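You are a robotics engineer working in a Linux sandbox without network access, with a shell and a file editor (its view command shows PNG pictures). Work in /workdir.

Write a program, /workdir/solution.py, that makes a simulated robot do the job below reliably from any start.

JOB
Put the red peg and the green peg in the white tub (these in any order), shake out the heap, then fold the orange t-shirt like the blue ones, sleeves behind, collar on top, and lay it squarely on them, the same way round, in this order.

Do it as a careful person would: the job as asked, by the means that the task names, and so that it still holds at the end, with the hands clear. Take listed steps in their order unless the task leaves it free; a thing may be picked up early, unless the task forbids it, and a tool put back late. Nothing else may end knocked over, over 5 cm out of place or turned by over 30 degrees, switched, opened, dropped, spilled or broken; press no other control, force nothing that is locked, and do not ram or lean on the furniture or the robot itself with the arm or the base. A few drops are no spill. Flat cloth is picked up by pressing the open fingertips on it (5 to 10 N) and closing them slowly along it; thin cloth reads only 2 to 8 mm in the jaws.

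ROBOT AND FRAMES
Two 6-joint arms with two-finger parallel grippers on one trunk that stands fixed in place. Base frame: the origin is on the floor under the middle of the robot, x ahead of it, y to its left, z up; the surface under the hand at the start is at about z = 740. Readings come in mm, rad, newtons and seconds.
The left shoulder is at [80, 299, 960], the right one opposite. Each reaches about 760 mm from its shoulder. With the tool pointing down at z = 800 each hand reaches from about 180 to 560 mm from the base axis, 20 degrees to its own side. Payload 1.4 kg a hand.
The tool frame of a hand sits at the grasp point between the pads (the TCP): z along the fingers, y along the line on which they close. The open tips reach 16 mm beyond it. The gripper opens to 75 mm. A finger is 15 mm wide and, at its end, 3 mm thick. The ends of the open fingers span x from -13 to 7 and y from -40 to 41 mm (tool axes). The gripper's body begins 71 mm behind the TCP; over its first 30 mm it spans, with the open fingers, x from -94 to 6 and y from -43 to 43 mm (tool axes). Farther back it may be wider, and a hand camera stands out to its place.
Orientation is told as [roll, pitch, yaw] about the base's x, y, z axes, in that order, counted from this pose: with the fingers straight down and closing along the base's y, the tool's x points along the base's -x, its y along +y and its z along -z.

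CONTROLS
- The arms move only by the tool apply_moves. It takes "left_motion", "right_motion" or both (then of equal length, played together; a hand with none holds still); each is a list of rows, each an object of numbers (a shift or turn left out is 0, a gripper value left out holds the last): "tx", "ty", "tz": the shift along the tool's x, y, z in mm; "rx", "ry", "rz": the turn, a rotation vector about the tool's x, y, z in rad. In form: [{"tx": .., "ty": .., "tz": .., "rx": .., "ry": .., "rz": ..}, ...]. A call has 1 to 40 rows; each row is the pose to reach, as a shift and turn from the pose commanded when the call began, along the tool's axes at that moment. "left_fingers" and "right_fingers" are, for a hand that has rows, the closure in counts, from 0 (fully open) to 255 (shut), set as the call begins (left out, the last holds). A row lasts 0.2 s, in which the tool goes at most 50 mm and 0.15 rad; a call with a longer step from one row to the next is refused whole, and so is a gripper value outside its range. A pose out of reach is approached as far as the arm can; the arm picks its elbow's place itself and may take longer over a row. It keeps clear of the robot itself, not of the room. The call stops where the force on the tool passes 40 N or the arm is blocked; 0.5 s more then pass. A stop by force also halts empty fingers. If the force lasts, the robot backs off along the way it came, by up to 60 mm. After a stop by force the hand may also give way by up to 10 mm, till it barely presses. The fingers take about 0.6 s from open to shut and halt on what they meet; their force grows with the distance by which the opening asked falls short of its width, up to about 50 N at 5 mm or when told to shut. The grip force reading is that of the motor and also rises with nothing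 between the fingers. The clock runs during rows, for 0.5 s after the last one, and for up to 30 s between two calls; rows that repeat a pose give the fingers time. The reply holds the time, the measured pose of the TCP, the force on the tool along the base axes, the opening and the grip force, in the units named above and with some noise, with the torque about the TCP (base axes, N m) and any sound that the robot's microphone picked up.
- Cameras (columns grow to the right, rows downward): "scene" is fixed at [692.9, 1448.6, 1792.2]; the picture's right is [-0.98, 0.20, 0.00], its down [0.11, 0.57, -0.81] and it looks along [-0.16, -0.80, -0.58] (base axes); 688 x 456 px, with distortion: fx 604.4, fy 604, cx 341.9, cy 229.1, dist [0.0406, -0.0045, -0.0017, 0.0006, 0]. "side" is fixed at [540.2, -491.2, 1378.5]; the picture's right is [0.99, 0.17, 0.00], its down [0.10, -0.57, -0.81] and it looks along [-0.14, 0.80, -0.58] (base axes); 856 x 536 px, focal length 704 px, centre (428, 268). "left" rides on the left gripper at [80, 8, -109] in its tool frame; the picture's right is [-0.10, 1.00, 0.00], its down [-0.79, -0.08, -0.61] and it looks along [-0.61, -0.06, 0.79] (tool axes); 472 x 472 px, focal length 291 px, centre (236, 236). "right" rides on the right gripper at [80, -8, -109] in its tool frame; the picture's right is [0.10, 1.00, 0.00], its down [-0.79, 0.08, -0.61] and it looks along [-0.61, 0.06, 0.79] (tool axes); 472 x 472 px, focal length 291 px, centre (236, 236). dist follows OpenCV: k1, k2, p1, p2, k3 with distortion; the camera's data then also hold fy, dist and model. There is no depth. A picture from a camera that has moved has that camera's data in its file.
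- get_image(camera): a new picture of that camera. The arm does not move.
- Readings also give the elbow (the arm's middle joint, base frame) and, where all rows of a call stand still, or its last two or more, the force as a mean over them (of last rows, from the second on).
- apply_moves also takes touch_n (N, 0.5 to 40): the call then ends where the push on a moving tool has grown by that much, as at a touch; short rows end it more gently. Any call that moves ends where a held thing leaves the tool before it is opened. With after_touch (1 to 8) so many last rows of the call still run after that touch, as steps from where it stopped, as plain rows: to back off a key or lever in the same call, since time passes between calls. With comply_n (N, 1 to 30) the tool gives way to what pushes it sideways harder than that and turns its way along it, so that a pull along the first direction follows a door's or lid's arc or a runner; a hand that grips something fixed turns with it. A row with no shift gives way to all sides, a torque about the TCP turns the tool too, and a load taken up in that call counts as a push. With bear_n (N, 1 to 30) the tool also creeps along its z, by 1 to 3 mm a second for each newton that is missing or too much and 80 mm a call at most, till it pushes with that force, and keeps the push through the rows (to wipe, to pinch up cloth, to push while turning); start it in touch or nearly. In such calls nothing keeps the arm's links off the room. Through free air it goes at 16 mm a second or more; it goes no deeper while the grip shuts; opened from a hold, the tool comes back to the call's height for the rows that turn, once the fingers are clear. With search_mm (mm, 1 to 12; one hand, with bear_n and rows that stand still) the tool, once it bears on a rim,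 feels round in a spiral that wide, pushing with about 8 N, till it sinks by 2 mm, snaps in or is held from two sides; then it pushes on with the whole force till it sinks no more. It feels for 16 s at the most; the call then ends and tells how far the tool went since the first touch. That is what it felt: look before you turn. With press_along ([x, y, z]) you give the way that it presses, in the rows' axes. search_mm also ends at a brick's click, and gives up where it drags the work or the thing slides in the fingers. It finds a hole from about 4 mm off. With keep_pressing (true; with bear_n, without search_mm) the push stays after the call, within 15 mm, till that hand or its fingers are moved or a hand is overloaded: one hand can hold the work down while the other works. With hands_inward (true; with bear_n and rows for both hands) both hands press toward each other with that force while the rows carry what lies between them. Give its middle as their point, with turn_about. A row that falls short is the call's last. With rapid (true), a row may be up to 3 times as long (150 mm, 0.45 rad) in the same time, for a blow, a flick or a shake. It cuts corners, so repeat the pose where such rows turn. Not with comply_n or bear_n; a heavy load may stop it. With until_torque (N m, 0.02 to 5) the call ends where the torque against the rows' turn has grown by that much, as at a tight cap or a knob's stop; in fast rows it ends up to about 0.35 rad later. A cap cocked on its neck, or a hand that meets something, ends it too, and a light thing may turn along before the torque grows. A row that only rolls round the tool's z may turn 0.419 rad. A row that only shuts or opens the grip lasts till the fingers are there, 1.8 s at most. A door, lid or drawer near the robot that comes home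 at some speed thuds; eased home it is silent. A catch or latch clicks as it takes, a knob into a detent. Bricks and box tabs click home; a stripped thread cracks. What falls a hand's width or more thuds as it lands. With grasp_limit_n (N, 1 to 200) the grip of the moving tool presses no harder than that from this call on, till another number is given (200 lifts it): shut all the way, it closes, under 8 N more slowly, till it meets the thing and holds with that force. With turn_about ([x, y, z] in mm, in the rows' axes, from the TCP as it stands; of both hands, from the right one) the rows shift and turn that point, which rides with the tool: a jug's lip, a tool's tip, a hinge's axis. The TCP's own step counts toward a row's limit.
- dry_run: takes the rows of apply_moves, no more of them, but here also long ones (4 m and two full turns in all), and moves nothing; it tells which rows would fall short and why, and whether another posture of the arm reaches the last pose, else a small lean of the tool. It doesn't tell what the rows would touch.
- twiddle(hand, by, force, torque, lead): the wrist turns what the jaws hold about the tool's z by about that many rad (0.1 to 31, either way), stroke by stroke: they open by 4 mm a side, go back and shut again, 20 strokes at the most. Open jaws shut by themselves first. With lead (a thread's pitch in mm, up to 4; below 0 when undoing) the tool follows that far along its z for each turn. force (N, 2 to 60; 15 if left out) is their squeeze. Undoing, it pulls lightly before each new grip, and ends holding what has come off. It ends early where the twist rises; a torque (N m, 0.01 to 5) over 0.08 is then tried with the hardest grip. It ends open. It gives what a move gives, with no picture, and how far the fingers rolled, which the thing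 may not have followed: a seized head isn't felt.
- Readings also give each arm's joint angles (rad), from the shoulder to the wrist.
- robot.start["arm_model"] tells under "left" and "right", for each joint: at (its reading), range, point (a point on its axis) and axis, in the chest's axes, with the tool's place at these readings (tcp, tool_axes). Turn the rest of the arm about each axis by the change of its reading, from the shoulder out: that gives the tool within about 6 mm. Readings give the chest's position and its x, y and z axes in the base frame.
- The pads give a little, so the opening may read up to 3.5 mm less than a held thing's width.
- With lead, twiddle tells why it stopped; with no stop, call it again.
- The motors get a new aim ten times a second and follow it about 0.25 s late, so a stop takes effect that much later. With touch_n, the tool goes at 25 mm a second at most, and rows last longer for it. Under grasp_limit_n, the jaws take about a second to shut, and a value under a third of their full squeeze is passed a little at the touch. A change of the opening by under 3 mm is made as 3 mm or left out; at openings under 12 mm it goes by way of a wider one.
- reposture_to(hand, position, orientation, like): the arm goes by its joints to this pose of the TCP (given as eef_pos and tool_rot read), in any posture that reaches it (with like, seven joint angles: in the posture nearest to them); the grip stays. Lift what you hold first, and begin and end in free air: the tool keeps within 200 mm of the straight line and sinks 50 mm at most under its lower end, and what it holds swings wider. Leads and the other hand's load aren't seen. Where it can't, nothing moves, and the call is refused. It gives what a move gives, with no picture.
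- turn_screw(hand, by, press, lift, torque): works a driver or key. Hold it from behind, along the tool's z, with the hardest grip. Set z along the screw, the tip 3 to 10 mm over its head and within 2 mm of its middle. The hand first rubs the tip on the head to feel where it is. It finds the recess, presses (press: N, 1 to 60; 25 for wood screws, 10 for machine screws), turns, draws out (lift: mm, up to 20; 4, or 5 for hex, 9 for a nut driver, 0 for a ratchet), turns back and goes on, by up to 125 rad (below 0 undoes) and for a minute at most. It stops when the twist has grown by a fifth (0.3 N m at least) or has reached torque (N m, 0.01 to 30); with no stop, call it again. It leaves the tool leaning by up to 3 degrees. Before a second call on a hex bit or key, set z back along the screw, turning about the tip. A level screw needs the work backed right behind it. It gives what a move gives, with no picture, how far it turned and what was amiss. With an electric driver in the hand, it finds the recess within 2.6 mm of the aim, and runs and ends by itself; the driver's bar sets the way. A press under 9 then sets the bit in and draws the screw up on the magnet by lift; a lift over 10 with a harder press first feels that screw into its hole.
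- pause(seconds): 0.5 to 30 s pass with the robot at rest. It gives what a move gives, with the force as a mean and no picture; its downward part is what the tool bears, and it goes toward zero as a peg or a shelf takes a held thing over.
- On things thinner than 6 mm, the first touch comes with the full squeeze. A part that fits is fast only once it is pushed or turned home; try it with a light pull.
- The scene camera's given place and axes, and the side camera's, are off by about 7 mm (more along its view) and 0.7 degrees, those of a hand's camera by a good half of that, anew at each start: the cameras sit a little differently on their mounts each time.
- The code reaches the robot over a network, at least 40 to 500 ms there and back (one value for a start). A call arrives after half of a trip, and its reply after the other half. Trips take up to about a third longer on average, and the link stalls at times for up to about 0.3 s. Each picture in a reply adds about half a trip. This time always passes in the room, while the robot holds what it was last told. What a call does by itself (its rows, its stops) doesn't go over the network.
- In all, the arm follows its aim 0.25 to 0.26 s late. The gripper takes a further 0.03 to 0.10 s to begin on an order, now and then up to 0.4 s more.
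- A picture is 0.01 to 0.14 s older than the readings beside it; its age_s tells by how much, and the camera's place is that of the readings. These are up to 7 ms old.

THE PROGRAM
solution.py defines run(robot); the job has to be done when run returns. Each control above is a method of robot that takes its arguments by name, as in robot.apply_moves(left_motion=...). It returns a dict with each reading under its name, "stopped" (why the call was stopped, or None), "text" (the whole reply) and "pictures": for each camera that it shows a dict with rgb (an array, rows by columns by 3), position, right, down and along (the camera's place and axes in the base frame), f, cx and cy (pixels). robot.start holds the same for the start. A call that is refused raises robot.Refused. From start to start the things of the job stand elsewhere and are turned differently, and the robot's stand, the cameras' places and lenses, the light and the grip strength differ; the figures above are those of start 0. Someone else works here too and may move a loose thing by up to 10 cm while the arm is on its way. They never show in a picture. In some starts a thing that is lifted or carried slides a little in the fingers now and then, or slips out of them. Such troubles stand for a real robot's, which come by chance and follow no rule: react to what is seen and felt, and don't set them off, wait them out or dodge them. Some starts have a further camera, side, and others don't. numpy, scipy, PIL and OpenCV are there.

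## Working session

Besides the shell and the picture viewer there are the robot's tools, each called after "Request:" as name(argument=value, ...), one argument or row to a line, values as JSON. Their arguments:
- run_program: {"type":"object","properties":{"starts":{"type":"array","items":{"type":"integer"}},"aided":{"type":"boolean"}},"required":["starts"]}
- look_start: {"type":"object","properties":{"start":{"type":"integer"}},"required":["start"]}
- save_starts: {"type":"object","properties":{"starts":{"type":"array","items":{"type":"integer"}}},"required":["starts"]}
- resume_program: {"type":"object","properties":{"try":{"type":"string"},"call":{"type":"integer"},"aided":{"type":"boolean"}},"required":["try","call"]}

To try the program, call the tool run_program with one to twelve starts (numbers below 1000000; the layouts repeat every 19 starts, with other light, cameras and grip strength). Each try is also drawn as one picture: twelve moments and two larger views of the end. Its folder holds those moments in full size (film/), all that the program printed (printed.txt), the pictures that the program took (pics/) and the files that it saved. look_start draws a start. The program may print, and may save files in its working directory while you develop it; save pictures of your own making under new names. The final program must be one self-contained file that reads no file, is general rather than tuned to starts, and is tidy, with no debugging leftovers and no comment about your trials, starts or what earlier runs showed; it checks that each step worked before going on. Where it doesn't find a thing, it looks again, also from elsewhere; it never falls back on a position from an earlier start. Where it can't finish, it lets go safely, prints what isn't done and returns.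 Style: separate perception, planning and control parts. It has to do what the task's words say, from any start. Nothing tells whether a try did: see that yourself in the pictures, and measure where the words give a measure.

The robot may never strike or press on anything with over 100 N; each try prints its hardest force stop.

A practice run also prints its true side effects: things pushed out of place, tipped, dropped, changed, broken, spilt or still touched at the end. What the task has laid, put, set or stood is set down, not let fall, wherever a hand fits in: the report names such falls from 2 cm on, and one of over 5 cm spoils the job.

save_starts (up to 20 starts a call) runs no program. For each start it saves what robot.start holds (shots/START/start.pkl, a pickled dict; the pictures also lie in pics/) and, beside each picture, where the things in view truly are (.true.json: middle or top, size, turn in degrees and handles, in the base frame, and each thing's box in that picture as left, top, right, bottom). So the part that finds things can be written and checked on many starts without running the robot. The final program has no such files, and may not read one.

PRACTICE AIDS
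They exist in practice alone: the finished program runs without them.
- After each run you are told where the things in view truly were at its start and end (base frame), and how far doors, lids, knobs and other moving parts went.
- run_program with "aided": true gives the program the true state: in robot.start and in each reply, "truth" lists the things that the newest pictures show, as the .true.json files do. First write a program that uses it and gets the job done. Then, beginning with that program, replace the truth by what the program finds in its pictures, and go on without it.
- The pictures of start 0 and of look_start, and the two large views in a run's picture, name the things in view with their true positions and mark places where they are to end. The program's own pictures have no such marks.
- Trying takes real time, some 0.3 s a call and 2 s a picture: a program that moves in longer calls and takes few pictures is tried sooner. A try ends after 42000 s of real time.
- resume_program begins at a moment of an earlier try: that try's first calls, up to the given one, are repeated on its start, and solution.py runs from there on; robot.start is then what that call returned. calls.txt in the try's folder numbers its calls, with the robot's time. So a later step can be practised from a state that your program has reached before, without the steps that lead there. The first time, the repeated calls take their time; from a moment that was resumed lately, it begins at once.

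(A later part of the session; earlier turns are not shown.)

```bash
cd /workdir && cat src/m_paths.py src/n_moves.py
```

```text
# ---------------------------------------------------------------- planning: postures and paths
KEEP_OUT = np.array([[[-100, -442, 780], [217, 442, 920]], [[-100, -45, 858], [45, 45, 2000]],
                     [[880, -2000, 0], [2000, 2000, 2500]], [[-2000, -2000, 0], [2000, -668, 2500]],
                     [[550, -2000, 1480], [2000, 2000, 2500]]], float)
HAND_CORNERS = np.array([[x, side * y, z] for x, y, z in ((-94, 43, -71), (-15, 62, -55), (108, 25, -98))
                         for side in (-1, 1)], float)
ARM_GAP, THING_HEIGHT = 8.0, 45.0
LEANS = np.radians(np.arange(-60.0, 106.0, 7.5))
ROW_TIME, ROW_SHIFT, ROW_TURN, RAPID_LOAD = 0.2, 49.0, 0.147, 2.75
QUICK, STEADY, GENTLE = 450.0, 250.0, 110.0


class Trouble(Exception):
    """A step could not be planned or did not go as planned."""


class Goal:
    """A place for the fingertips or, with an offset (tool axes), for that point of the hand.

    The jaws close along the heading jaw, within slack. The fingers point by tilt toward that heading, within sway, and
    had best lean about it by lean. The hand is then rolled about that heading and twisted about its fingers.
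    Care is how much it matters that the joints keep off their stops. Beside is a pile that the fingers keep off."""

    def __init__(self, point, jaw, slack=0.0, tilt=0.0, sway=0.0, lean=0.0, roll=0.0, twist=0.0,
                 offset=(0, 0, 0), care=1.0, beside=None):
        self.point, self.offset, self.lean, self.roll, self.twist = vec(*point), vec(*offset), lean, roll, twist
        self.jaw, self.slack, self.tilt, self.sway, self.care, self.beside = jaw, slack, tilt, sway, care, beside


def room_gap(hand, q):
    """The least distance from the arm to the trunk, the walls and the shelf."""
    centres, radii = hull_spheres(hand, q)
    centres = centres[..., 4:, None, :]
    outside = np.maximum(np.maximum(KEEP_OUT[:, 0] - centres, centres - KEEP_OUT[:, 1]), 0)
    return (np.linalg.norm(outside, axis=-1).min(-1) - radii[4:]).min(-1)


def floor_gap(model, q, things=()):
    """The least height of the gripper's body and camera over the table, or over things (middle, radius) on it."""
    tip, axes = model.pose(q)
    corners = tip[..., None, :] + (HAND_CORNERS - TIP) @ np.swapaxes(axes, -1, -2)
    heights = corners[..., 2] - TABLE_Z
    for middle, radius in things:
        heights = heights - THING_HEIGHT * (np.linalg.norm(corners[..., :2] - middle, axis=-1) < radius)
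    return heights.min(-1)


def finger_gap(model, q, pile):
    """The least distance from the fingers, as they open for a pinch, to the pile."""
    tip, axes = model.pose(q)
    centres = tip[..., None, :] + (FINGER_SPHERES[:, :3] - TIP) @ np.swapaxes(axes, -1, -2)
    aside, above = np.maximum([pile.outside(centres[..., :2]), centres[..., 2] - PILE_Z], 0)
    return (np.hypot(aside, above) - FINGER_SPHERES[:, 3]).min(-1)


def natural_jaw(hand, point):
    return heading_of(vec(*point[:2]) - BASE[hand][:2]) + np.pi / 2


def spread_over(limit, step):
    return np.linspace(-limit, limit, 2 * int(np.ceil(limit / step)) + 1)


def postures(model, goal, flip, things):
    """Postures that reach a goal, with costs that favour upright ones with room around them."""
    choices = np.meshgrid(spread_over(goal.slack, 0.2), LEANS, spread_over(goal.sway, 0.25))
    slack, lean, sway = (values.ravel() for values in choices)
    axes = attitude(goal.jaw + flip + slack, lean, goal.tilt * np.cos(flip) + sway)
    axes = turn(-goal.roll * vec(*toward(goal.jaw), 0)) @ axes @ rot(2, -goal.twist)
    q = model.joints(goal.point - axes @ goal.offset, axes)
    room = joint_room(q)
    cost = 2 * slack ** 2 + 0.6 * (lean - goal.lean * np.cos(flip)) ** 2 + 1.5 * sway ** 2
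    cost += goal.care * (8 * np.maximum(0.12 - room, 0) ** 2 + 0.5 * np.maximum(0.75 - q[:, 2], 0) ** 2)
    q, cost = q[room > 0.025], cost[room > 0.025]
    gap = np.minimum(room_gap(model.hand, q), room_gap(model.hand, q + model.offsets))
    gap = np.minimum(gap, floor_gap(model, q, things) - 6)
    if goal.beside:
        gap = np.minimum(gap, finger_gap(model, q, goal.beside))
    cost += (np.maximum(16 - gap, 0) / 25) ** 2
    return q[gap > 3], cost[gap > 3]


def true_gap(models, left, right):
    """The gap between the arms, as they read and as they truly stand."""
    return np.minimum(arm_gap(left, right), arm_gap(left + models["left"].offsets, right + models["right"].offsets))


def best_pair(models, choices, before):
    """The cheapest pair of postures in which, and on the way to which, the arms stay clear of each other."""
    kept = {}
    for hand, (q, cost) in choices.items():
        if before is not None:
            changes = (q - before[hand])[:, 3:]
            untwisted = np.abs(changes[:, 2]) < 2.0
            q, cost = q[untwisted], (cost + 0.25 * (changes ** 2).sum(1))[untwisted]
        order = np.argsort(cost)[:130]
        kept[hand] = q[order], cost[order]
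    (left, left_cost), (right, right_cost) = kept["left"], kept["right"]
    total = left_cost[:, None] + right_cost
    for some in np.split(np.argsort(total, axis=None), [12, 200, 1000, 3000, 6000])[:5]:
        i, j = np.divmod(some, max(len(right), 1))
        clear = np.flatnonzero(arm_gap(left[i], right[j]) > ARM_GAP)[:150]
        for share in (1.0,) if before is None else (1.0, 0.67, 0.33):
            pair = [q if before is None else before[hand] + share * (q - before[hand])
                    for hand, q in zip(HANDS, (left[i[clear]], right[j[clear]]))]
            in_room = np.minimum(room_gap("left", pair[0]), room_gap("right", pair[1])) > -2
            clear = clear[in_room & (true_gap(models, *pair) > ARM_GAP * (1 if share == 1 else 0.4))]
        if len(clear):
            return {"left": left[i[clear[0]]], "right": right[j[clear[0]]]}, total.flat[some[clear[0]]]
    return None, np.inf


def plan(models, start, goals, holding=False, things=()):
    """Postures for each hand's goals, and their cost. Either jaw may lead, unless the hands are holding."""
    flips = {hand: (0.0, np.pi) for hand in goals}
    for hand in goals if holding else ():
        flips[hand] = (np.pi * (models[hand].pose(start[hand])[1][:2, 1] @ toward(goals[hand][0].jaw) < 0),)
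    known = functools.cache(lambda hand, index, flip: postures(models[hand], goals[hand][index], flip, things))
    count = min(len(own) for own in goals.values())
    best, least = None, np.inf
    for choice in itertools.product(*flips.values()):
        pairs, total = [start if holding else None], 0.0
        while len(pairs) <= count and total < least:
            choices = {hand: (start[hand][None], np.zeros(1)) for hand in HANDS}
            choices.update({hand: known(hand, len(pairs) - 1, flip) for hand, flip in zip(flips, choice)})
            pair, cost = best_pair(models, choices, pairs[-1])
            pairs, total = pairs + [pair], total + cost / count
        if total < least:
            best, least = {hand: np.array([pair[hand] for pair in pairs[1:]]) for hand in goals}, total
    return best, least


def part_of(steps, start, stop=None):
    return {hand: q[start:stop] for hand, q in steps.items()}


def row_load(hand, q):
    """The longest step between rows, as a share of what a plain row may take."""
    tcp, axes = forward(hand, q)
    turns = rotvec_of(np.swapaxes(axes[:-1], -1, -2) @ axes[1:])
    return max(np.linalg.norm(np.diff(tcp, axis=0), axis=1).max() / ROW_SHIFT,
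               np.linalg.norm(turns, axis=1).max() / ROW_TURN)


class Path:
    """Joint angles of both arms, row by row, and the rows in which the hands press down or pull apart."""

    def __init__(self, models, start):
        self.models = models
        self.rows = {hand: np.array([start[hand]]) for hand in HANDS}
        self.presses = {hand: {} for hand in HANDS}
        self.pulls = {0: 0.0}

    def through(self, steps, speed, straight=True, ease=True, rows=0):
        """Goes on through the postures, at a speed or in so many rows; with straight, along the lines between them."""
        count = max(len(q) for q in steps.values())
        keys = {hand: np.vstack([q[-1], steps.get(hand, [q[-1]] * count)]) for hand, q in self.rows.items()}
        tips = {hand: self.models[hand].pose(q)[0] for hand, q in keys.items()}
        legs = np.max([np.maximum(np.linalg.norm(np.diff(tips[hand], axis=0), axis=1),
                                  speed / 1.8 * np.abs(np.diff(keys[hand], axis=0)).max(1)) for hand in HANDS], 0)
        marks = np.r_[0, np.cumsum(legs + 1e-3)]
        for number in itertools.count(rows or int(np.ceil(marks[-1] / speed / ROW_TIME))):
            time = np.linspace(0, 1, number + 1)
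            way = marks[-1] * (time - ease * 0.1 * np.sin(2 * np.pi * time))
            added = {hand: blend(way, marks, keys[hand]) for hand in HANDS}
            if straight:
                added = self.straightened(added, {hand: blend(way, marks, tips[hand]) for hand in steps})
            if number > 80 or all(row_load(hand, q) < RAPID_LOAD for hand, q in added.items()):
                self.rows = {hand: np.vstack([self.rows[hand], q[1:]]) for hand, q in added.items()}
                return self

    def straightened(self, rows, tips):
        """Rows with the fingertips at the given points, save for giving way to the trunk and to each other."""
        for _ in range(3):
            rows = {**rows, **{hand: self.bent(hand, rows[hand], points) for hand, points in tips.items()}}
            crowding = np.maximum(2 - true_gap(self.models, rows["left"], rows["right"]), 0)
            nearness = {hand: np.maximum(1 - room_gap(hand, rows[hand]), 0) for hand in tips}
            if not crowding.any() and not np.any(list(nearness.values())):
                break
            wrists = {hand: links(hand, q)[0][3] for hand, q in rows.items()}
            for hand in tips:
                apart = (wrists[hand] - wrists[OTHER[hand]]) * (1, 1, 0)
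                tips[hand] += 0.6 * crowding[:, None] * apart / np.linalg.norm(apart, axis=1, keepdims=True)
                tips[hand][:, 0] += nearness[hand]
        return rows

    def bent(self, hand, q, tips):
        """The postures, changed a little so that the fingertips are at the given points."""
        ease = vec(1, 1, 1, 0.3, 0.3, 0)
        low, high = np.minimum(JOINT_LOW + 0.02, q.min(0)), np.maximum(JOINT_HIGH - 0.02, q.max(0))
        for _ in range(5):
            slopes = self.models[hand].slopes(q) * ease[:, None]
            miss = tips - self.models[hand].pose(q)[0]
            pull = np.linalg.solve(np.swapaxes(slopes, 1, 2) @ slopes + 300 * np.eye(3), miss[..., None])
            q = np.clip(q + ease * (slopes @ pull)[..., 0], low, high)
        return q

    def wait(self, number):
        self.rows = {hand: np.vstack([rows] + [rows[-1]] * number) for hand, rows in self.rows.items()}
        return self

    def press(self, hands, newtons, number):
        """Stays in place and presses. The push grows a little, as still rows would wait for the fingers."""
        for hand in hands:
            self.presses[hand].update({len(self.rows[hand]) + i: newtons + 0.1 * (i + 1) for i in range(number)})
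        return self.wait(number)

    def pull(self, newtons):
        """The hands pull apart with this force by the present row."""
        self.pulls[len(self.rows["left"]) - 1] = newtons
        return self

    def force(self, hand, index):
        here, there = (self.models[name].pose(self.rows[name][index])[0] for name in (hand, OTHER[hand]))
        pull = np.interp(index, list(self.pulls), list(self.pulls.values()))
        return pull * unit(here - there) - self.presses[hand].get(index, 0.0) * UP

    def crowding(self, way):
        """How much nearer than wanted a way (stops, hands, joints) comes to the room, the table or the other arm."""
        rows = np.vstack([np.linspace(a, b, 16) for a, b in itertools.pairwise(way)])
        gaps = [(true_gap(self.models, rows[:, 0], rows[:, 1]), 12)]
        for index, (hand, model) in enumerate(self.models.items()):
            q = rows[:, index]
            gaps += [(room_gap(hand, q), 10), (np.minimum(model.pose(q)[0][:, 2] - TABLE_Z, floor_gap(model, q)), 60)]
        return sum(max(min(wanted, gap[0] - 2, gap[-1] - 2) - gap.min(), 0) for gap, wanted in gaps)

    @staticmethod
    def ways(here, there):
        """The direct way, one arm after the other, and then ever wider detours."""
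        moving = np.abs(there - here).max(1, keepdims=True) > 1e-6
        yield np.array([here, there])
        yield np.array([here, [here[0], there[1]], there])
        yield np.array([here, [there[0], here[1]], there])
        chance = np.random.default_rng(0)
        for width in np.linspace(0.3, 1.5, 150):
            stops = here + np.sort(chance.random((2, 2, 1)), axis=0) * (there - here)
            detour = chance.normal((-0.1, -0.1, -0.15, 0, 0, 0), (0.15, 0.15, 0.2, 0.2, 0.25, 0.3), (2, 6))
            stops = np.where(moving, np.clip(stops + width * detour, JOINT_LOW + 0.03, JOINT_HIGH - 0.03), stops)
            yield np.array([here, *stops, there])

    def travel(self, steps, speed=QUICK):
        """Goes to the first of the postures through free air, by the first way that is clear."""
        here = np.array([self.rows[hand][-1] for hand in HANDS])
        there = np.array([steps[hand][0] if hand in steps else self.rows[hand][-1] for hand in HANDS])
        best, least = None, 10.0
        for way in self.ways(here, there):
            crowding = self.crowding(way)
            if crowding < least:
                best, least = way, crowding
            if least == 0:
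                break
        if best is None:
            raise Trouble("no clear way for the arms")
        return self.through({hand: best[1:, HANDS.index(hand)] for hand in steps}, speed, straight=False)


# ---------------------------------------------------------------- planning: where to take the shirt and how to move it
PINCH_OPENING, PINCH_INSET = 44.0, 12.0
LAY_START_X, LAY_END_X, SHAKE_X, TRAIL_X = 725.0, 298.0, 470.0, 400.0
SHAKE_HEIGHT, SHAKE_STROKE = 510.0, 95.0
STRIP_WIDTH, UPPER_HALF = 182.0, 224.0
Grip = collections.namedtuple("Grip", "tip part")


def over(place, height):
    return vec(*place, TABLE_Z + height)


def pinch_goal(tip, inset, pile, slack=np.pi / 2):
    return Goal(over(tip.middle - inset * toward(tip.heading), 1), tip.heading, slack, beside=pile)


def cross(a, b):
    return a[..., 0] * b[..., 1] - a[..., 1] * b[..., 0]


def is_sideways(a, b):
    return a[0] * b[0] > 100 ** 2 and abs(a[1] - b[1]) > 150


def opening_value(a, b):
    """How well the shirt hangs open between two points of its pattern."""
    along = (PATTERN_POINTS - a) @ unit(b - a)
    below = (cross(unit(b - a), PATTERN_POINTS - a) > 0).mean()
    beside = ((along < -20) | (along > np.linalg.norm(b - a) + 20)).mean()
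    return max(below, 1 - below) - 0.6 * beside + 0.3 * is_sideways(a, b)


def holds_on(cloth, layout, pile):
    """Free places by which to take the shirt, each with a cost: near its corners and the tops of its sleeves."""
    wanted = [(tip.middle, cost, 40) for tip, cost in cloth.corners()[:8]]
    if layout.is_known:
        wanted += [(layout.place_folded(SLEEVE_TOP * (side, 1)), 0.27, 25) for side in (1, -1)]
    free = cloth.outline[cloth.is_clear(cloth.outline) & (pile.outside(cloth.outline) > 25)]
    holds = []
    for place, cost, leeway in wanted:
        distances = np.linalg.norm(free - place, axis=1)
        if distances.min(initial=np.inf) < (leeway if layout.beyond(place) > 220 else 18):
            holds.append((cloth.tip_at(free[distances.argmin()]), cost + max(distances.min() - 18, 0) / 250))
    return holds


def first_holds(cloth, pile):
    """Pinches by which one hand can lift the shirt: on the pile if it lies there, or else at its corners."""
    if cloth.covers([pile.middle])[0]:
        places = pile.place([(-50, -55), (50, -55), (-50, 60), (50, 60), (0, 0)])
        return [Goal((*place, PILE_Z + 5), pile.angle, np.pi / 2) for place in places[cloth.covers(places)]]
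    tips = [tip for tip, _ in cloth.corners()] + [cloth.farthest_from(place) for place in (vec(900, 0), pile.middle)]
    tips.sort(key=lambda tip: not cloth.is_clear([tip.middle])[0])
    return [pinch_goal(tip, PINCH_INSET, pile, 1.0) for tip in tips if pile.outside(tip.middle) > 40]


def grip_choices(cloth, layout, pile):
    """A hold for each hand by which to lift the shirt, the most promising choices first."""
    ranked = []
    for (a, cost_a), (b, cost_b) in itertools.permutations(holds_on(cloth, layout, pile), 2):
        apart = a.middle - b.middle
        if np.linalg.norm(apart) < 130 or unit(apart)[1] < -0.4:
            continue
        if layout.is_known:
            (part_a, alone_a), (part_b, alone_b) = layout.part_at(a.middle), layout.part_at(b.middle)
            value = opening_value(part_a, part_b) + 0.25 * (int(alone_a) + int(alone_b)) - 0.8 * (cost_a + cost_b)
            keeps_face = cross(part_b - part_a, PATTERN_MIDDLE - part_a) > 0
            value += 0.2 * (layout.front_up(cloth) == keeps_face) + (a.middle[0] + b.middle[0]) / 8000
            value -= 0.4 * (max(layout.beyond(a.middle), layout.beyond(b.middle)) < 80)
        else:
            part_a = part_b = None
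            far = max(layout.beyond(a.middle), layout.beyond(b.middle))
            value = (np.linalg.norm(apart) + 1.5 * far) / 500 - 2 * (cost_a + cost_b)
        ranked.append((value + 0.05 * unit(apart)[1], {"left": Grip(a, part_a), "right": Grip(b, part_b)}))
    return [grips for _, grips in sorted(ranked, key=lambda entry: -entry[0])]


class Spread:
    """The shirt is held up between both hands, shaken, and drawn onto the table toward the robot."""

    def __init__(self, grips, lane):
        self.tips = {hand: grip.tip for hand, grip in grips.items()}
        left, right = (grips[hand].part for hand in HANDS)
        self.span, self.centre, self.leads = 455.0, lane, dict.fromkeys(HANDS, 0.0)
        if left is not None:
            self.span = np.linalg.norm(left - right) - 40
            self.centre -= (PATTERN_MIDDLE - (left + right) / 2) @ unit(left - right)
        if left is not None and is_sideways(left, right):
            self.leads = {hand: np.clip(SIDE[hand] * (abs(left[0]) - abs(right[0])), 0, 56) for hand in HANDS}
            # Pleats make the holds seem nearer to each other than they are, and stay in unless the side is drawn taut.
            top, bottom = min(left[1], right[1], CUFF[1]), min(max(left[1], right[1]) + 110, HEM[1])
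            self.span = bottom - top - 28
            self.centre = lane - (PATTERN_MIDDLE[1] - (top + bottom) / 2) * np.sign(left[1] - right[1])
        swing = wrap(np.pi / 2 - heading_of(self.tips["left"].middle - self.tips["right"].middle))
        self.jaws = {hand: np.pi * round((tip.heading + swing) / np.pi) for hand, tip in self.tips.items()}

    def goal(self, hand, x, height, sway):
        y = self.centre + SIDE[hand] * self.span / 2
        return Goal(over((x, y), height), self.jaws[hand], 1.6, sway=sway, care=6)

    def lifting(self, hand):
        """Half way up, the top and the bottom of the shake."""
        tip = self.tips[hand]
        top, low = (self.goal(hand, SHAKE_X, SHAKE_HEIGHT + self.leads[hand] - dip, 0.75) for dip in (0, SHAKE_STROKE))
        place = 0.6 * tip.middle + 0.4 * top.point[:2]
        return [Goal(over(place, 220), 0.6 * tip.heading + 0.4 * top.jaw, 1.6, sway=0.5), top, low]

    def laying(self, hand):
        lead = self.leads[hand]
        return [self.goal(hand, LAY_START_X, 410 + lead, 1.5), self.goal(hand, 540, 220 + lead, 0.5),
                self.goal(hand, 395 - 0.4 * lead, 80 + 0.7 * lead, 0.25), self.goal(hand, LAY_END_X - lead, 20, 0.5)]


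def trail_goals(hand, place, lane):
    """One hand lifts the shirt, shakes it, and draws it out along the table toward its own side."""
    side = SIDE[hand]
    points = [over(0.6 * place + 0.4 * vec(TRAIL_X, lane), 280), over((TRAIL_X + 20, lane), 590),
              over((TRAIL_X + 20, lane), 590 - SHAKE_STROKE), over((TRAIL_X, lane - 190 * side), 500),
              over((TRAIL_X, lane + 215 * side), 110)]
    return [Goal(point, natural_jaw(hand, point), 0.6) for point in points]


def put_down_goals(hand, lane):
    """One hand takes the hanging shirt to the lane and lowers it onto the table."""
    points = [over((TRAIL_X + 30, lane + y * SIDE[hand]), height) for y, height in ((0, 420), (-120, 330), (120, 50))]
    return [Goal(point, natural_jaw(hand, point), 1.0, sway=0.5) for point in points]


def strip_frames(side, pile):
    """Places for the shirt with its sides tucked in that keep off the pile, those easiest to reach first."""
    rim = list(itertools.product((-100, 100), np.linspace(-225, 225, 16)))
    for y, x, degrees in itertools.product((40, 20, 0, -20, -40), (472, 490, 455), (38, 31, 45)):
        strip = Frame(vec(x, -side * y), side * np.radians(degrees) + np.pi / 2)
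        if pile.outside(strip.place(rim)).min() > 5:
            yield strip


def tuck_goals(cloth, frame, strip, pile):
    """Both hands lift the shirt by the ends of its near fold line, so that the near sleeve hangs behind.

    They lay the far sleeve down going outward, and the body over it coming back."""
    side, half = near_side(frame), STRIP_WIDTH / 2
    u = side * (half - 2) + frame.local(cloth.print_place)[0] / 2
    top, bottom = cloth.extent(frame, u)
    ends = vec(top + 15, bottom - 14)[::side]
    outward, turned = (heading_of(-side * axes[:, 0]) for axes in (frame.axes, strip.axes))
    turned = outward + wrap(turned - outward)
    track = [(65, 300, 0), (-half, 175, 0), (35 - half, 145, 0), (15, 80, 0.4), (half - 8, 22, 0.8)]
    goals = {}
    for hand, v in zip(HANDS, ends):
        place = frame.place((u, v))
        goals[hand] = [Goal(over(place, 1), outward, 0.2, beside=pile),
                       Goal(over(place + (25, 0), 335), outward, 0.2, sway=0.5)]
        goals[hand] += [Goal(over(strip.place((side * across, v - ends.mean())), height), turned, 0.2, tilt, 0.5)
                        for across, height, tilt in track]
    return goals


def crease_goals(strip):
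    """Pats on both folded edges of the strip, from the shoulders down."""
    places = itertools.product((strip.size[0] / 2 - 16) * vec(-1, 1), vec(72, 110, 175) - strip.size[1] / 2)
    return [Goal(over(strip.place(uv), -2), strip.collar_heading, 0.2) for uv in places]


def smoothing_goals(pile):
    """Pats on the folded shirt, from its fold toward its collar."""
    return [Goal((*pile.place((u, v)), PILE_Z + 1), pile.angle, 0.3)
            for v in (95, 60, 25, -10, -45) for u in (22, -22)]


def fold_goal(hand, half, frame, height, **freedom):
    """The goal of one of the hands that hold the strip side by side, about a frame's origin."""
    side = SIDE[hand]
    return Goal(over(frame.place((side * half, 0)), height), frame.collar_heading, lean=0.1 + 0.3 * side, **freedom)


def middle_goals(line, half):
    """A pinch for each hand on the line across the strip's middle."""
    return {hand: [fold_goal(hand, half, line, 1, slack=0.1)] for hand in HANDS}


class Carry:
    """Both hands lift the strip by its middle, which folds it, and lay it on the pile from the collar end on.

    The hands roll toward each other once they hold, which keeps the tucked sides from spreading. Where the left arm
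    is too short to hang the strip over the far end of the pile, a swing takes it the rest of the way."""

    CLEAR, TOP, STRETCH = 242.0, PILE_Z - TABLE_Z, 768.0
    ROLL, TWIST = 0.55, 0.7
    Stop = collections.namedtuple("Stop", "place turned height tilt rolled")

    def __init__(self, line, half, pile, ease):
        self.left_hand, self.ease = half * pile.axes[:, 0] - BASE["left"][:2], ease
        ahead, outward = toward(pile.collar_heading), unit(pile.place((0, -60)) + self.left_hand)
        tilt = np.arcsin(np.clip(ahead @ outward / 0.92, 0.3, 0.98))
        hang = pile.place((0, 37 * (tilt - 0.5) - 132))
        far = self.drawn_in(hang, self.CLEAR, unit(ahead + outward))
        short = np.linalg.norm(hang - far)
        self.swing = np.clip(2 * short, 60, 145) if short > 15 else 0.0
        start = far - self.swing * unit(ahead + outward)
        stops = [self.Stop(line.origin, 0, self.CLEAR - self.TOP, 0.25, 1),
                 self.Stop((line.origin + start) / 2 - (25, 0), 0.8, self.CLEAR, tilt, 1),
                 self.Stop(start, 1, self.CLEAR, tilt, 1),
                 self.Stop(far, 1, self.CLEAR - (15 if self.swing else 42), tilt, 1)]
        for v, height, rolled in ((-53, 157, 1), (22, 99, 0.8), (66, 50, 0.4), (86, 22 + ease / 2, 0)):
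            place = self.drawn_in(pile.place((0, v)), height, outward)
            stops.append(self.Stop(place, 1, height, 0.7 + rolled * (tilt - 0.7), rolled))
        self.goals = middle_goals(line, half)
        for stop, hand in itertools.product(stops, HANDS):
            frame = Frame(stop.place, line.angle + stop.turned * wrap(pile.angle - line.angle))
            inward = stop.rolled * SIDE[hand]
            self.goals[hand].append(fold_goal(hand, half, frame, self.TOP + stop.height, slack=0.6, tilt=stop.tilt,
                                              sway=0.75, roll=self.ROLL * inward, twist=self.TWIST * inward))

    def drawn_in(self, place, height, way):
        """A place over the pile, moved back against a way as far as the left arm's length demands."""
        places = place - np.arange(0.0, 200.0, 2.0)[:, None] * way
        out = np.linalg.norm(places + self.left_hand, axis=1) - SHOULDER_OUT
        lengths = np.hypot(out, PILE_Z + height - BASE["left"][2])
        return places[np.argmax(lengths < self.STRETCH - self.ease * (1 - height / 320))]
```

```bash
cd /workdir && cat src/r_rig.py
```

```text
# ---------------------------------------------------------------- control: the robot
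CALL_ROWS = 40
JOINT_STIFFNESS = vec(80e3, 80e3, 80e3, 10e3, 10e3, 10e3)
JOINT_STICKING = vec(0.0035, 0.009, 0.008, 0.006, 0.007, 0.006)
JOINT_BIAS = vec(0.0, 0.004, -0.002, 0.0, 0.0, 0.0)


class Rig:
    """Plays paths and takes pictures, keeping track of what each arm was last told."""

    def __init__(self, robot):
        self.robot = robot
        self.reading = robot.start
        self.models = {hand: ArmModel(hand) for hand in HANDS}
        self.lead = {hand: np.zeros(6) for hand in HANDS}
        self.aim, self.told, self.things, self.unsure = {}, {}, {}, set()
        self.lose_track(HANDS)

    def joints(self, hand):
        return np.delete(self.reading[f"{hand}_joint angles"], 2)

    def tip(self, hand):
        return self.models[hand].pose(self.joints(hand))[0]

    def aimed_tip(self, hand):
        return self.models[hand].pose(self.aim[hand])[0]

    def jaw(self, hand):
        return heading_of(self.models[hand].pose(self.aim[hand])[1][:, 1])

    def width(self, hand):
        return self.reading[f"{hand}_width"]

    def force(self, hand):
        return vec(*self.reading[f"{hand}_force"])

    def path(self):
        return Path(self.models, self.aim)

    def reaches(self, hand, goal):
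        return any(len(postures(self.models[hand], goal, flip, self.things.values())[0]) for flip in (0, np.pi))

    def try_plan(self, goals, holding=False):
        return plan(self.models, self.aim, goals, holding, tuple(self.things.values()))

    def plan(self, goals, holding=False):
        steps, _ = self.try_plan(goals, holding)
        if steps is None:
            raise Trouble("a place is out of reach")
        return steps

    def orders(self, hand, path, first):
        """The joint angles to ask for in one call: ahead of the path by what friction and its forces take."""
        rows, lead = path.rows[hand], self.lead[hand]
        orders = [self.told[hand]]
        for index in range(first + 1, min(first + 1 + CALL_ROWS, len(rows))):
            lead[:] = np.clip(lead + 2 * (rows[index] - rows[index - 1]), -JOINT_STICKING, JOINT_STICKING)
            give = self.models[hand].slopes(rows[index]) @ path.force(hand, index) / JOINT_STIFFNESS
            order = np.clip(rows[index] + lead + JOINT_BIAS + give, JOINT_LOW + 0.018, JOINT_HIGH - 0.018)
            excess = max(row_load(hand, np.array([orders[-1], order])) / 3, 1)
            orders.append(orders[-1] + (order - orders[-1]) / excess)
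        return np.array(orders)

    def send(self, orders, openings, options):
        """Makes one call. Returns the row that fell a little short and so ended it, if any did."""
        call = {f"{hand}_fingers": round(255 * (1 - min(mm / FULL_OPENING, 1))) for hand, mm in openings.items()}
        for hand, q in orders.items():
            tcp, axes = forward(hand, q)
            steps = np.c_[(tcp[1:] - tcp[0]) @ axes[0], rotvec_of(axes[0].T @ axes[1:])]
            call[f"{hand}_motion"] = [dict(zip(("tx", "ty", "tz", "rx", "ry", "rz"), row)) for row in steps.tolist()]
            if row_load(hand, q) > 1:
                call["rapid"] = True
        try:
            self.reading = self.robot.apply_moves(**call, **options)
        except self.robot.Refused as refusal:
            raise Trouble(f"a move was refused: {refusal}") from refusal
        shortfalls = re.findall(r"\(row (\d+):.*?short by ([\d.]+) mm", self.reading["text"])
        if self.reading["stopped"] or any(float(mm) > 30 for _, mm in shortfalls):
            self.lose_track(orders)
            raise Trouble(self.reading["stopped"] or "a move fell short")
        return min((int(row) for row, _ in shortfalls), default=None)

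    def play(self, path, openings=None, **options):
        """Plays a path, setting the openings (mm) as it begins."""
        openings = openings or {}
        hands = [hand for hand, rows in path.rows.items() if hand in openings or np.ptp(rows, axis=0).max() > 1e-6]
        done = 0
        while hands and done < len(path.rows["left"]) - 1:
            orders = {hand: self.orders(hand, path, done) for hand in hands}
            short_row = self.send(orders, openings, options)
            done += short_row or len(orders[hands[0]]) - 1
            for hand in hands:
                self.aim[hand], self.told[hand] = path.rows[hand][done], orders[hand][-1]
            self.check_arrival(hands, 110)
            if short_row:
                self.lose_track(hands)

    def check_arrival(self, hands, within):
        if any(np.linalg.norm(self.tip(hand) - self.aimed_tip(hand)) > within for hand in hands):
            self.lose_track(hands)
            raise Trouble("a hand did not get to its place")

    def lose_track(self, hands):
        for hand in hands:
            self.aim[hand] = self.told[hand] = self.joints(hand)
        self.unsure.update(hands)

    def settle(self, hands=HANDS):
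        """In free air, gives an arm its aim anew as an absolute pose where a stop has left it in doubt."""
        for hand in sorted(self.unsure.intersection(hands)):
            tcp, axes = forward(hand, self.told[hand])
            angles = Rotation.from_matrix(axes @ TOOL_DOWN).as_euler("xyz")
            try:
                self.reading = self.robot.reposture_to(hand=hand, position=tcp.tolist(), orientation=angles.tolist(),
                                                       like=np.insert(self.told[hand], 2, 0).tolist())
            except self.robot.Refused:
                self.lose_track([hand])
            else:
                self.unsure.discard(hand)
                self.check_arrival([hand], 0 if self.reading["stopped"] else 30)

    def travel(self, steps, openings=None, rest=1):
        """Goes to the postures and rests there for some rows, so that a picture agrees with the readings."""
        self.play(self.path().travel(steps).wait(rest), openings)
        self.settle(steps)

    def moved(self, hand, q, shift):
        """A posture like q, with the fingertips shifted."""
        tip, axes = self.models[hand].pose(q)
        exact = self.models[hand].joints(tip + shift, axes)
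        return exact[None] if joint_room(exact) > 0.02 else self.path().bent(hand, q[None], tip + shift)

    def shifted(self, shifts):
        return {hand: self.moved(hand, self.aim[hand], shift) for hand, shift in shifts.items()}

    def backed_off(self, steps, height):
        """The first of the postures, raised: along leaning fingers, or in another way where that leaves no room."""
        def room(choice):
            both = {**self.aim, **{hand: q[0] for hand, q in zip(steps, choice)}}
            gaps = [room_gap(hand, both[hand]) for hand in steps] + [true_gap(self.models, both["left"], both["right"])]
            return np.minimum(gaps, 3).sum()

        choices = []
        for hand, q in steps.items():
            back = UP - self.models[hand].pose(q[0])[1][:, 2]
            ways = back / max(back[2], 1), UP, vec(0.25, 0, 1), vec(-0.25, 0, 1), vec(0, 0.3 * SIDE[hand], 1)
            choices.append([self.moved(hand, q[0], way * height) for way in ways])
        return dict(zip(steps, max(itertools.product(*choices), key=room)))

    def grip(self, openings, rows=1, newtons=0.0, **options):
        self.play(self.path().press(openings, newtons, rows), openings, **options)

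    def look(self, camera):
        picture = self.robot.get_image(camera=camera)["pictures"][camera]
        if camera not in HANDS:
            view = View(camera, picture)
        else:
            view = self.models[camera].view(picture, self.joints(camera))
            if self.models[camera].hidden is not None:
                view.hidden = self.models[camera].hidden_at(self.width(camera))
        for hand in HANDS:
            if hand != camera:
                view.hide(*hull_spheres(hand, self.joints(hand) + self.models[hand].offsets))
        return view
```

```bash
cd /workdir && cat src/t_shirt.py
```

```text
# ---------------------------------------------------------------- control: the t-shirt
TAUT = 3.5


class ClothHands:
    """Pinches cloth up and lets it go."""

    HOVER, CREEP_FROM, CREEP = 75.0, 20.0, 55.0
    EMPTY = 1.0

    def __init__(self, rig):
        self.rig = rig

    def pinch(self, steps, opening=PINCH_OPENING, newtons=6.0):
        """Pinches in the first of the postures."""
        rig = self.rig
        rig.settle()
        down = part_of(steps, 0, 1)
        near = all(np.linalg.norm(rig.aimed_tip(hand) - rig.models[hand].pose(q)[0]) < 40 for hand, q in down.items())
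        path = rig.path().wait(2) if near else rig.path().travel(rig.backed_off(down, self.HOVER))
        path.through(rig.backed_off(down, self.CREEP_FROM), 150, ease=False).through(down, self.CREEP, ease=False)
        rig.play(path.press(down, newtons / 2, 1).press(down, newtons, 1), dict.fromkeys(down, opening))
        path = rig.path().press(down, newtons + 0.5, 4).through(rig.backed_off(down, 15), GENTLE)
        rig.play(path, dict.fromkeys(down, 0))
        self.check_hold(down)

    def pinch_all_layers(self, steps):
        """Pinches with both hands, and harder again where the jaws read too thin for the layers underneath."""
        thin = HANDS
        for opening, newtons in ((56, 8.5), (58, 11), (62, 13)):
            self.pinch({hand: steps[hand] for hand in thin}, opening, newtons)
            widths = {hand: self.rig.width(hand) for hand in HANDS}
            thin = [hand for hand in HANDS if widths[hand] < max(3.9, 0.66 * min(widths[OTHER[hand]], 8))]
            if not thin:
                break

    def pat(self, hand, goals):
        """Presses the open fingertips on the cloth at each goal in reach, which flattens it and sets its folds."""
        rig = self.rig
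        path = rig.path()
        for q in rig.plan({hand: [goal for goal in goals if rig.reaches(hand, goal)] or goals})[hand]:
            down = {hand: q[None]}
            up = rig.backed_off(down, 64)
            path.travel(up).through(down, GENTLE, ease=False).wait(1).through(up, STEADY)
        rig.play(path.travel({hand: [OVERVIEW]}), {hand: FULL_OPENING})
        rig.settle()

    def holds(self, hand):
        return self.EMPTY < self.rig.width(hand) < 32

    def check_hold(self, hands):
        if not all(self.holds(hand) for hand in hands):
            raise Trouble("the cloth is not between the fingers")

    def release(self, hands, shift=(0, 0), opening=PINCH_OPENING):
        """Opens the fingers, takes them up and away, and returns to where the cameras see the table."""
        rig = self.rig
        path = rig.path().wait(2).through(rig.shifted({hand: vec(*shift, 12) for hand in hands}), GENTLE, ease=False)
        path.through(rig.backed_off({hand: path.rows[hand][-1:] for hand in hands}, 60), STEADY, ease=False)
        rig.play(path.travel({hand: [OVERVIEW] for hand in hands}), dict.fromkeys(hands, opening))
        rig.settle(hands)

    def let_go(self, hands):
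        """Releases wherever the hands have come to stand, going on from there after each stop."""
        rig = self.rig
        for some in (hands, *([hand] for hand in hands), hands):
            busy = [hand for hand in some if self.holds(hand) or np.abs(rig.aim[hand] - OVERVIEW).max() > 0.05]
            with contextlib.suppress(Trouble):
                if busy:
                    rig.grip(dict.fromkeys(busy, PINCH_OPENING))
                    self.release(busy)

    def spanned(self, steps):
        """The postures, set as much farther apart or closer together as the taut cloth has let the hands go."""
        rig = self.rig
        span, aimed = (np.linalg.norm(tip("left") - tip("right")) for tip in (rig.tip, rig.aimed_tip))
        tips = {hand: rig.models[hand].pose(q)[0] for hand, q in steps.items()}
        stretch = (tips["left"] - tips["right"]) * (span / aimed - 1) / 2
        return {hand: rig.path().bent(hand, q, tips[hand] + SIDE[hand] * stretch) for hand, q in steps.items()}

    @staticmethod
    def shake(path, steps):
        """Goes up through the first two postures, then jerks between the second and the third."""
        path.through(part_of(steps, 0, 2), 380).pull(TAUT * (len(steps) == 2))
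        for index in (2, 1, 2, 1):
            path.through(part_of(steps, index, index + 1), 2000, ease=False)
        return path


class ShirtWork:
    """Opens the heap out, folds it, and lays it on the pile. Each step is chosen by how the shirt is seen to lie."""

    INSETS = PINCH_INSET + 13.0 * np.arange(5)
    MOST_STEPS, MOST_MISSES, MOST_LAYS = 130, 6, 11

    def __init__(self, rig, lookout):
        self.rig, self.lookout = rig, lookout
        self.hands, self.shapes = ClothHands(rig), FoldedShapes()
        self.pile, self.lane = None, 0.0
        self.strip_heading, self.misses = None, 0
        self.steps_left, self.lays_left, self.guesses_left = self.MOST_STEPS, 0, 0

    def locate_pile(self):
        """Finds the pile, and the lane beside it in which the shirt is spread. Its size stays as first seen."""
        self.rig.grip({"right": FULL_OPENING})
        found, _ = self.lookout.search(find_pile, "blue pile", "right", 500, self.pile and self.pile.middle)
        self.pile = Patch(found.middle, found.angle, (self.pile or found).size)
        self.rig.things["pile"] = (self.pile.middle, 155)
        self.lane = np.clip(self.pile.corners()[:, 1].max() + 270, -25, 50)

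    def survey(self):
        """The shirt as it lies, seen from further places where the usual ones do not show all of it."""
        views, cloth = self.lookout.overview(OPEN), None
        further = [("right", self.pile.middle), ("left", vec(480, 330)), ("right", vec(600, -150)),
                   ("right", vec(330, -380))]
        while True:
            with contextlib.suppress(Trouble):
                cloth = Cloth(views, z=TABLE_Z + (5 if self.strip_heading is None else 11))
            if cloth and (cloth.outline_seen > 0.9 or not further):
                return cloth
            if not further:
                raise Trouble("the orange t-shirt was not found")
            views.append(self.lookout.look_at(*further.pop(0), 450))

    def fold(self):
        """Works on the shirt until it lies on the pile. Returns its flaws there."""
        self.strip_heading, self.lays_left = None, 0
        while self.steps_left:
            self.steps_left -= 1
            try:
                stacked = self.advance(self.survey())
                self.misses = 0
                if stacked:
                    return self.inspect()
            except Trouble as mishap:
                print(f"Setback with the t-shirt: {mishap}.")
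                self.put_down()
                self.misses += 1
                if self.misses > self.MOST_MISSES:
                    raise
        raise Trouble("the t-shirt did not come to lie flat")

    def advance(self, cloth):
        """Does the next step. Returns whether that was the last one."""
        heading, self.strip_heading = self.strip_heading, None
        strip = heading is not None and self.misses < 3 and neat_strip(cloth, heading)
        if strip:
            self.strip_heading = heading
            self.hands.pat("left" if np.sin(heading) > 0 else "right", crease_goals(strip))
            self.stack(strip)
            self.hands.pat("right", smoothing_goals(self.pile))
            return True
        layout = self.shapes.fit(cloth)
        frame = self.misses < 2 and open_frame(cloth, layout)
        if frame:
            self.strip_heading, self.lays_left = self.tuck_sides(cloth, frame), self.MOST_LAYS
            with contextlib.suppress(Trouble):
                self.locate_pile()
        elif self.is_opening(cloth, layout) and self.lay_again(cloth, layout):
            self.lays_left, self.guesses_left = self.lays_left - 1, 2 if layout.is_known else self.guesses_left - 1
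        else:
            self.shake_out(cloth)
            self.lays_left, self.guesses_left = self.MOST_LAYS, 2
        return False

    def is_opening(self, cloth, layout):
        """Whether laying the shirt once more promises more than shaking it out anew."""
        return self.lays_left > 0 and cloth.area > 42e3 and (layout.is_known or self.guesses_left > 0)

    def in_turn(self, choices):
        """The choices, beginning with a later one after each miss."""
        first = self.misses % max(len(choices), 1)
        return choices[first:] + choices[:first]

    def reachable(self, hand, tip, least):
        """A pinch as near to a corner as the hand can get."""
        goals = [pinch_goal(tip, inset, self.pile) for inset in self.INSETS if inset >= least]
        return next((goal for goal in goals if self.rig.try_plan({hand: [goal]})[0]), goals[-1])

    def shake_out(self, cloth):
        """One hand lifts the shirt by a corner and shakes it; the other then takes what hung lowest."""
        rig = self.rig
        for goal in self.in_turn(first_holds(cloth, self.pile)):
            steps, _ = min((rig.try_plan({hand: [goal]}) for hand in HANDS), key=lambda planned: planned[1])
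            if steps:
                break
        else:
            raise Trouble("the t-shirt is out of reach")
        self.hands.pinch(steps)
        (holder,) = steps
        steps = rig.plan({holder: trail_goals(holder, goal.point[:2], self.lane)})
        path = self.hands.shake(rig.path(), steps)
        rig.play(path.through(part_of(steps, 3, 4), 330).through(part_of(steps, 4), 330))
        self.hands.check_hold([holder])
        taker, held = OTHER[holder], rig.tip(holder)[:2]
        tip = Cloth([rig.look(taker)]).farthest_from(held + (0, 150 * SIDE[holder]))
        if self.pile.outside(tip.middle) < 25:
            raise Trouble("the t-shirt's end lies against the pile")
        self.hands.pinch(rig.plan({taker: [pinch_goal(tip, PINCH_INSET - 4, self.pile)]}))
        grips = {hand: Grip(Spot(rig.tip(hand)[:2], rig.jaw(hand)), None) for hand in HANDS}
        spread = Spread(grips, self.lane)
        self.lay(rig.plan({hand: spread.lifting(hand) + spread.laying(hand) for hand in HANDS}, holding=True))

    def lay_again(self, cloth, layout):
        """Takes the shirt by better holds and lays it anew. Returns whether any were in reach."""
        choices = self.in_turn(grip_choices(cloth, layout, self.pile)[:6])
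        for grips, inset in itertools.product(choices, self.INSETS[min(self.misses, 1):4]):
            spread = Spread(grips, self.lane)
            steps, _ = self.rig.try_plan({hand: [self.reachable(hand, grips[hand].tip, inset)]
                                          + spread.lifting(hand) + spread.laying(hand) for hand in HANDS})
            if steps:
                self.hands.pinch(steps)
                self.lay(part_of(steps, 1))
                return True
        return False

    def lay(self, steps):
        rig = self.rig
        rig.play(self.hands.shake(rig.path(), steps))
        self.hands.check_hold(HANDS)
        steps = self.hands.spanned(part_of(steps, 3))
        path = rig.path().pull(TAUT).through(part_of(steps, 0, 1), 350).through(part_of(steps, 1), 330)
        rig.play(path.pull(TAUT).wait(1).pull(0))
        self.hands.release(HANDS, (-12, 0))

    def tuck_sides(self, cloth, frame):
        """Folds both sides behind. Returns the heading of the collar, which then points slantwise away."""
        rig = self.rig
        for strip in strip_frames(near_side(frame), self.pile):
            steps, _ = rig.try_plan(tuck_goals(cloth, frame, strip, self.pile))
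            if steps and rig.try_plan(middle_goals(Frame(strip.place((0, 18)), strip.angle), 60))[0]:
                break
        else:
            raise Trouble("the fold line is out of reach")
        self.hands.pinch(steps, opening=40)
        rig.play(rig.path().through(part_of(steps, 1, 2), 200).pull(TAUT))
        self.hands.check_hold(HANDS)
        steps = self.hands.spanned(part_of(steps, 2))
        path = rig.path().pull(TAUT).through(part_of(steps, 0, 2), 150).wait(1).pull(TAUT)
        rig.play(path.through(part_of(steps, 2), 130).pull(TAUT / 2).wait(1).pull(0))
        self.hands.release(HANDS, 12 * near_side(frame) * strip.axes[:, 0], 24)
        return strip.collar_heading

    def stack(self, strip):
        rig = self.rig
        line = Frame(strip.place((0, UPPER_HALF - strip.size[1] / 2)), strip.angle)
        for half in strip.size[0] / 2 - vec(26, 22, 18, 14):
            if rig.try_plan(middle_goals(line, half))[0]:
                break
        else:
            raise Trouble("the hands have no room side by side")
        for ease in range(0, 70, 4):
            carry = Carry(line, half, self.pile, ease)
            steps = all(rig.reaches("left", goal) for goal in carry.goals["left"]) and rig.try_plan(carry.goals)[0]
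            if steps:
                break
        else:
            raise Trouble("the pile is out of reach")
        self.hands.pinch_all_layers(steps)
        rig.play(rig.path().through(part_of(steps, 1, 2), 130))
        rig.play(rig.path().through(part_of(steps, 2, 4), 150))
        self.hands.check_hold(HANDS)
        path = rig.path().wait(3)
        for index, rows in ((4, 2), (5, 1), (6, 1)):
            path.through(part_of(steps, index, index + 1), GENTLE, ease=False, rows=rows * (carry.swing > 0))
        rig.play(path.through(part_of(steps, 7), GENTLE))
        self.hands.release(HANDS, -12 * toward(self.pile.collar_heading), 28)

    def inspect(self):
        hump = packet_top(self.lookout.look_across("left", self.pile.middle, PILE_Z + 48), self.pile) - PILE_Z - 30
        shut, view = self.lookout.look_down("right", self.pile.place((0, -15)))
        flaws = packet_flaws(Cloth([shut, view], z=PILE_Z + 11), self.pile)
        blue = view.on_level(pixels_of(shrink(view.colours().blue & ~view.hidden, 3)), PILE_Z)[:, :2]
        beside = self.pile.outside(blue)
        return {**flaws, "hump": hump / 20, "place": ((beside > 25) & (beside < 120)).sum() / 600}

    def put_down(self):
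        """After a mishap, one hand takes what it still holds to the middle of the table, and both let go."""
        rig = self.rig
        lifting = [hand for hand in HANDS if self.hands.holds(hand) and rig.tip(hand)[2] > TABLE_Z + 55]
        with contextlib.suppress(Trouble):
            rig.settle()
            for hand in lifting[-1:]:
                self.hands.let_go([OTHER[hand]])
                steps = rig.plan({hand: put_down_goals(hand, self.lane)})
                path = rig.path().through(rig.shifted({hand: max(TABLE_Z + 300 - rig.tip(hand)[2], 0) * UP}), STEADY)
                rig.play(path.travel(steps, STEADY).through(part_of(steps, 1), STEADY))
        self.hands.let_go(HANDS)
```

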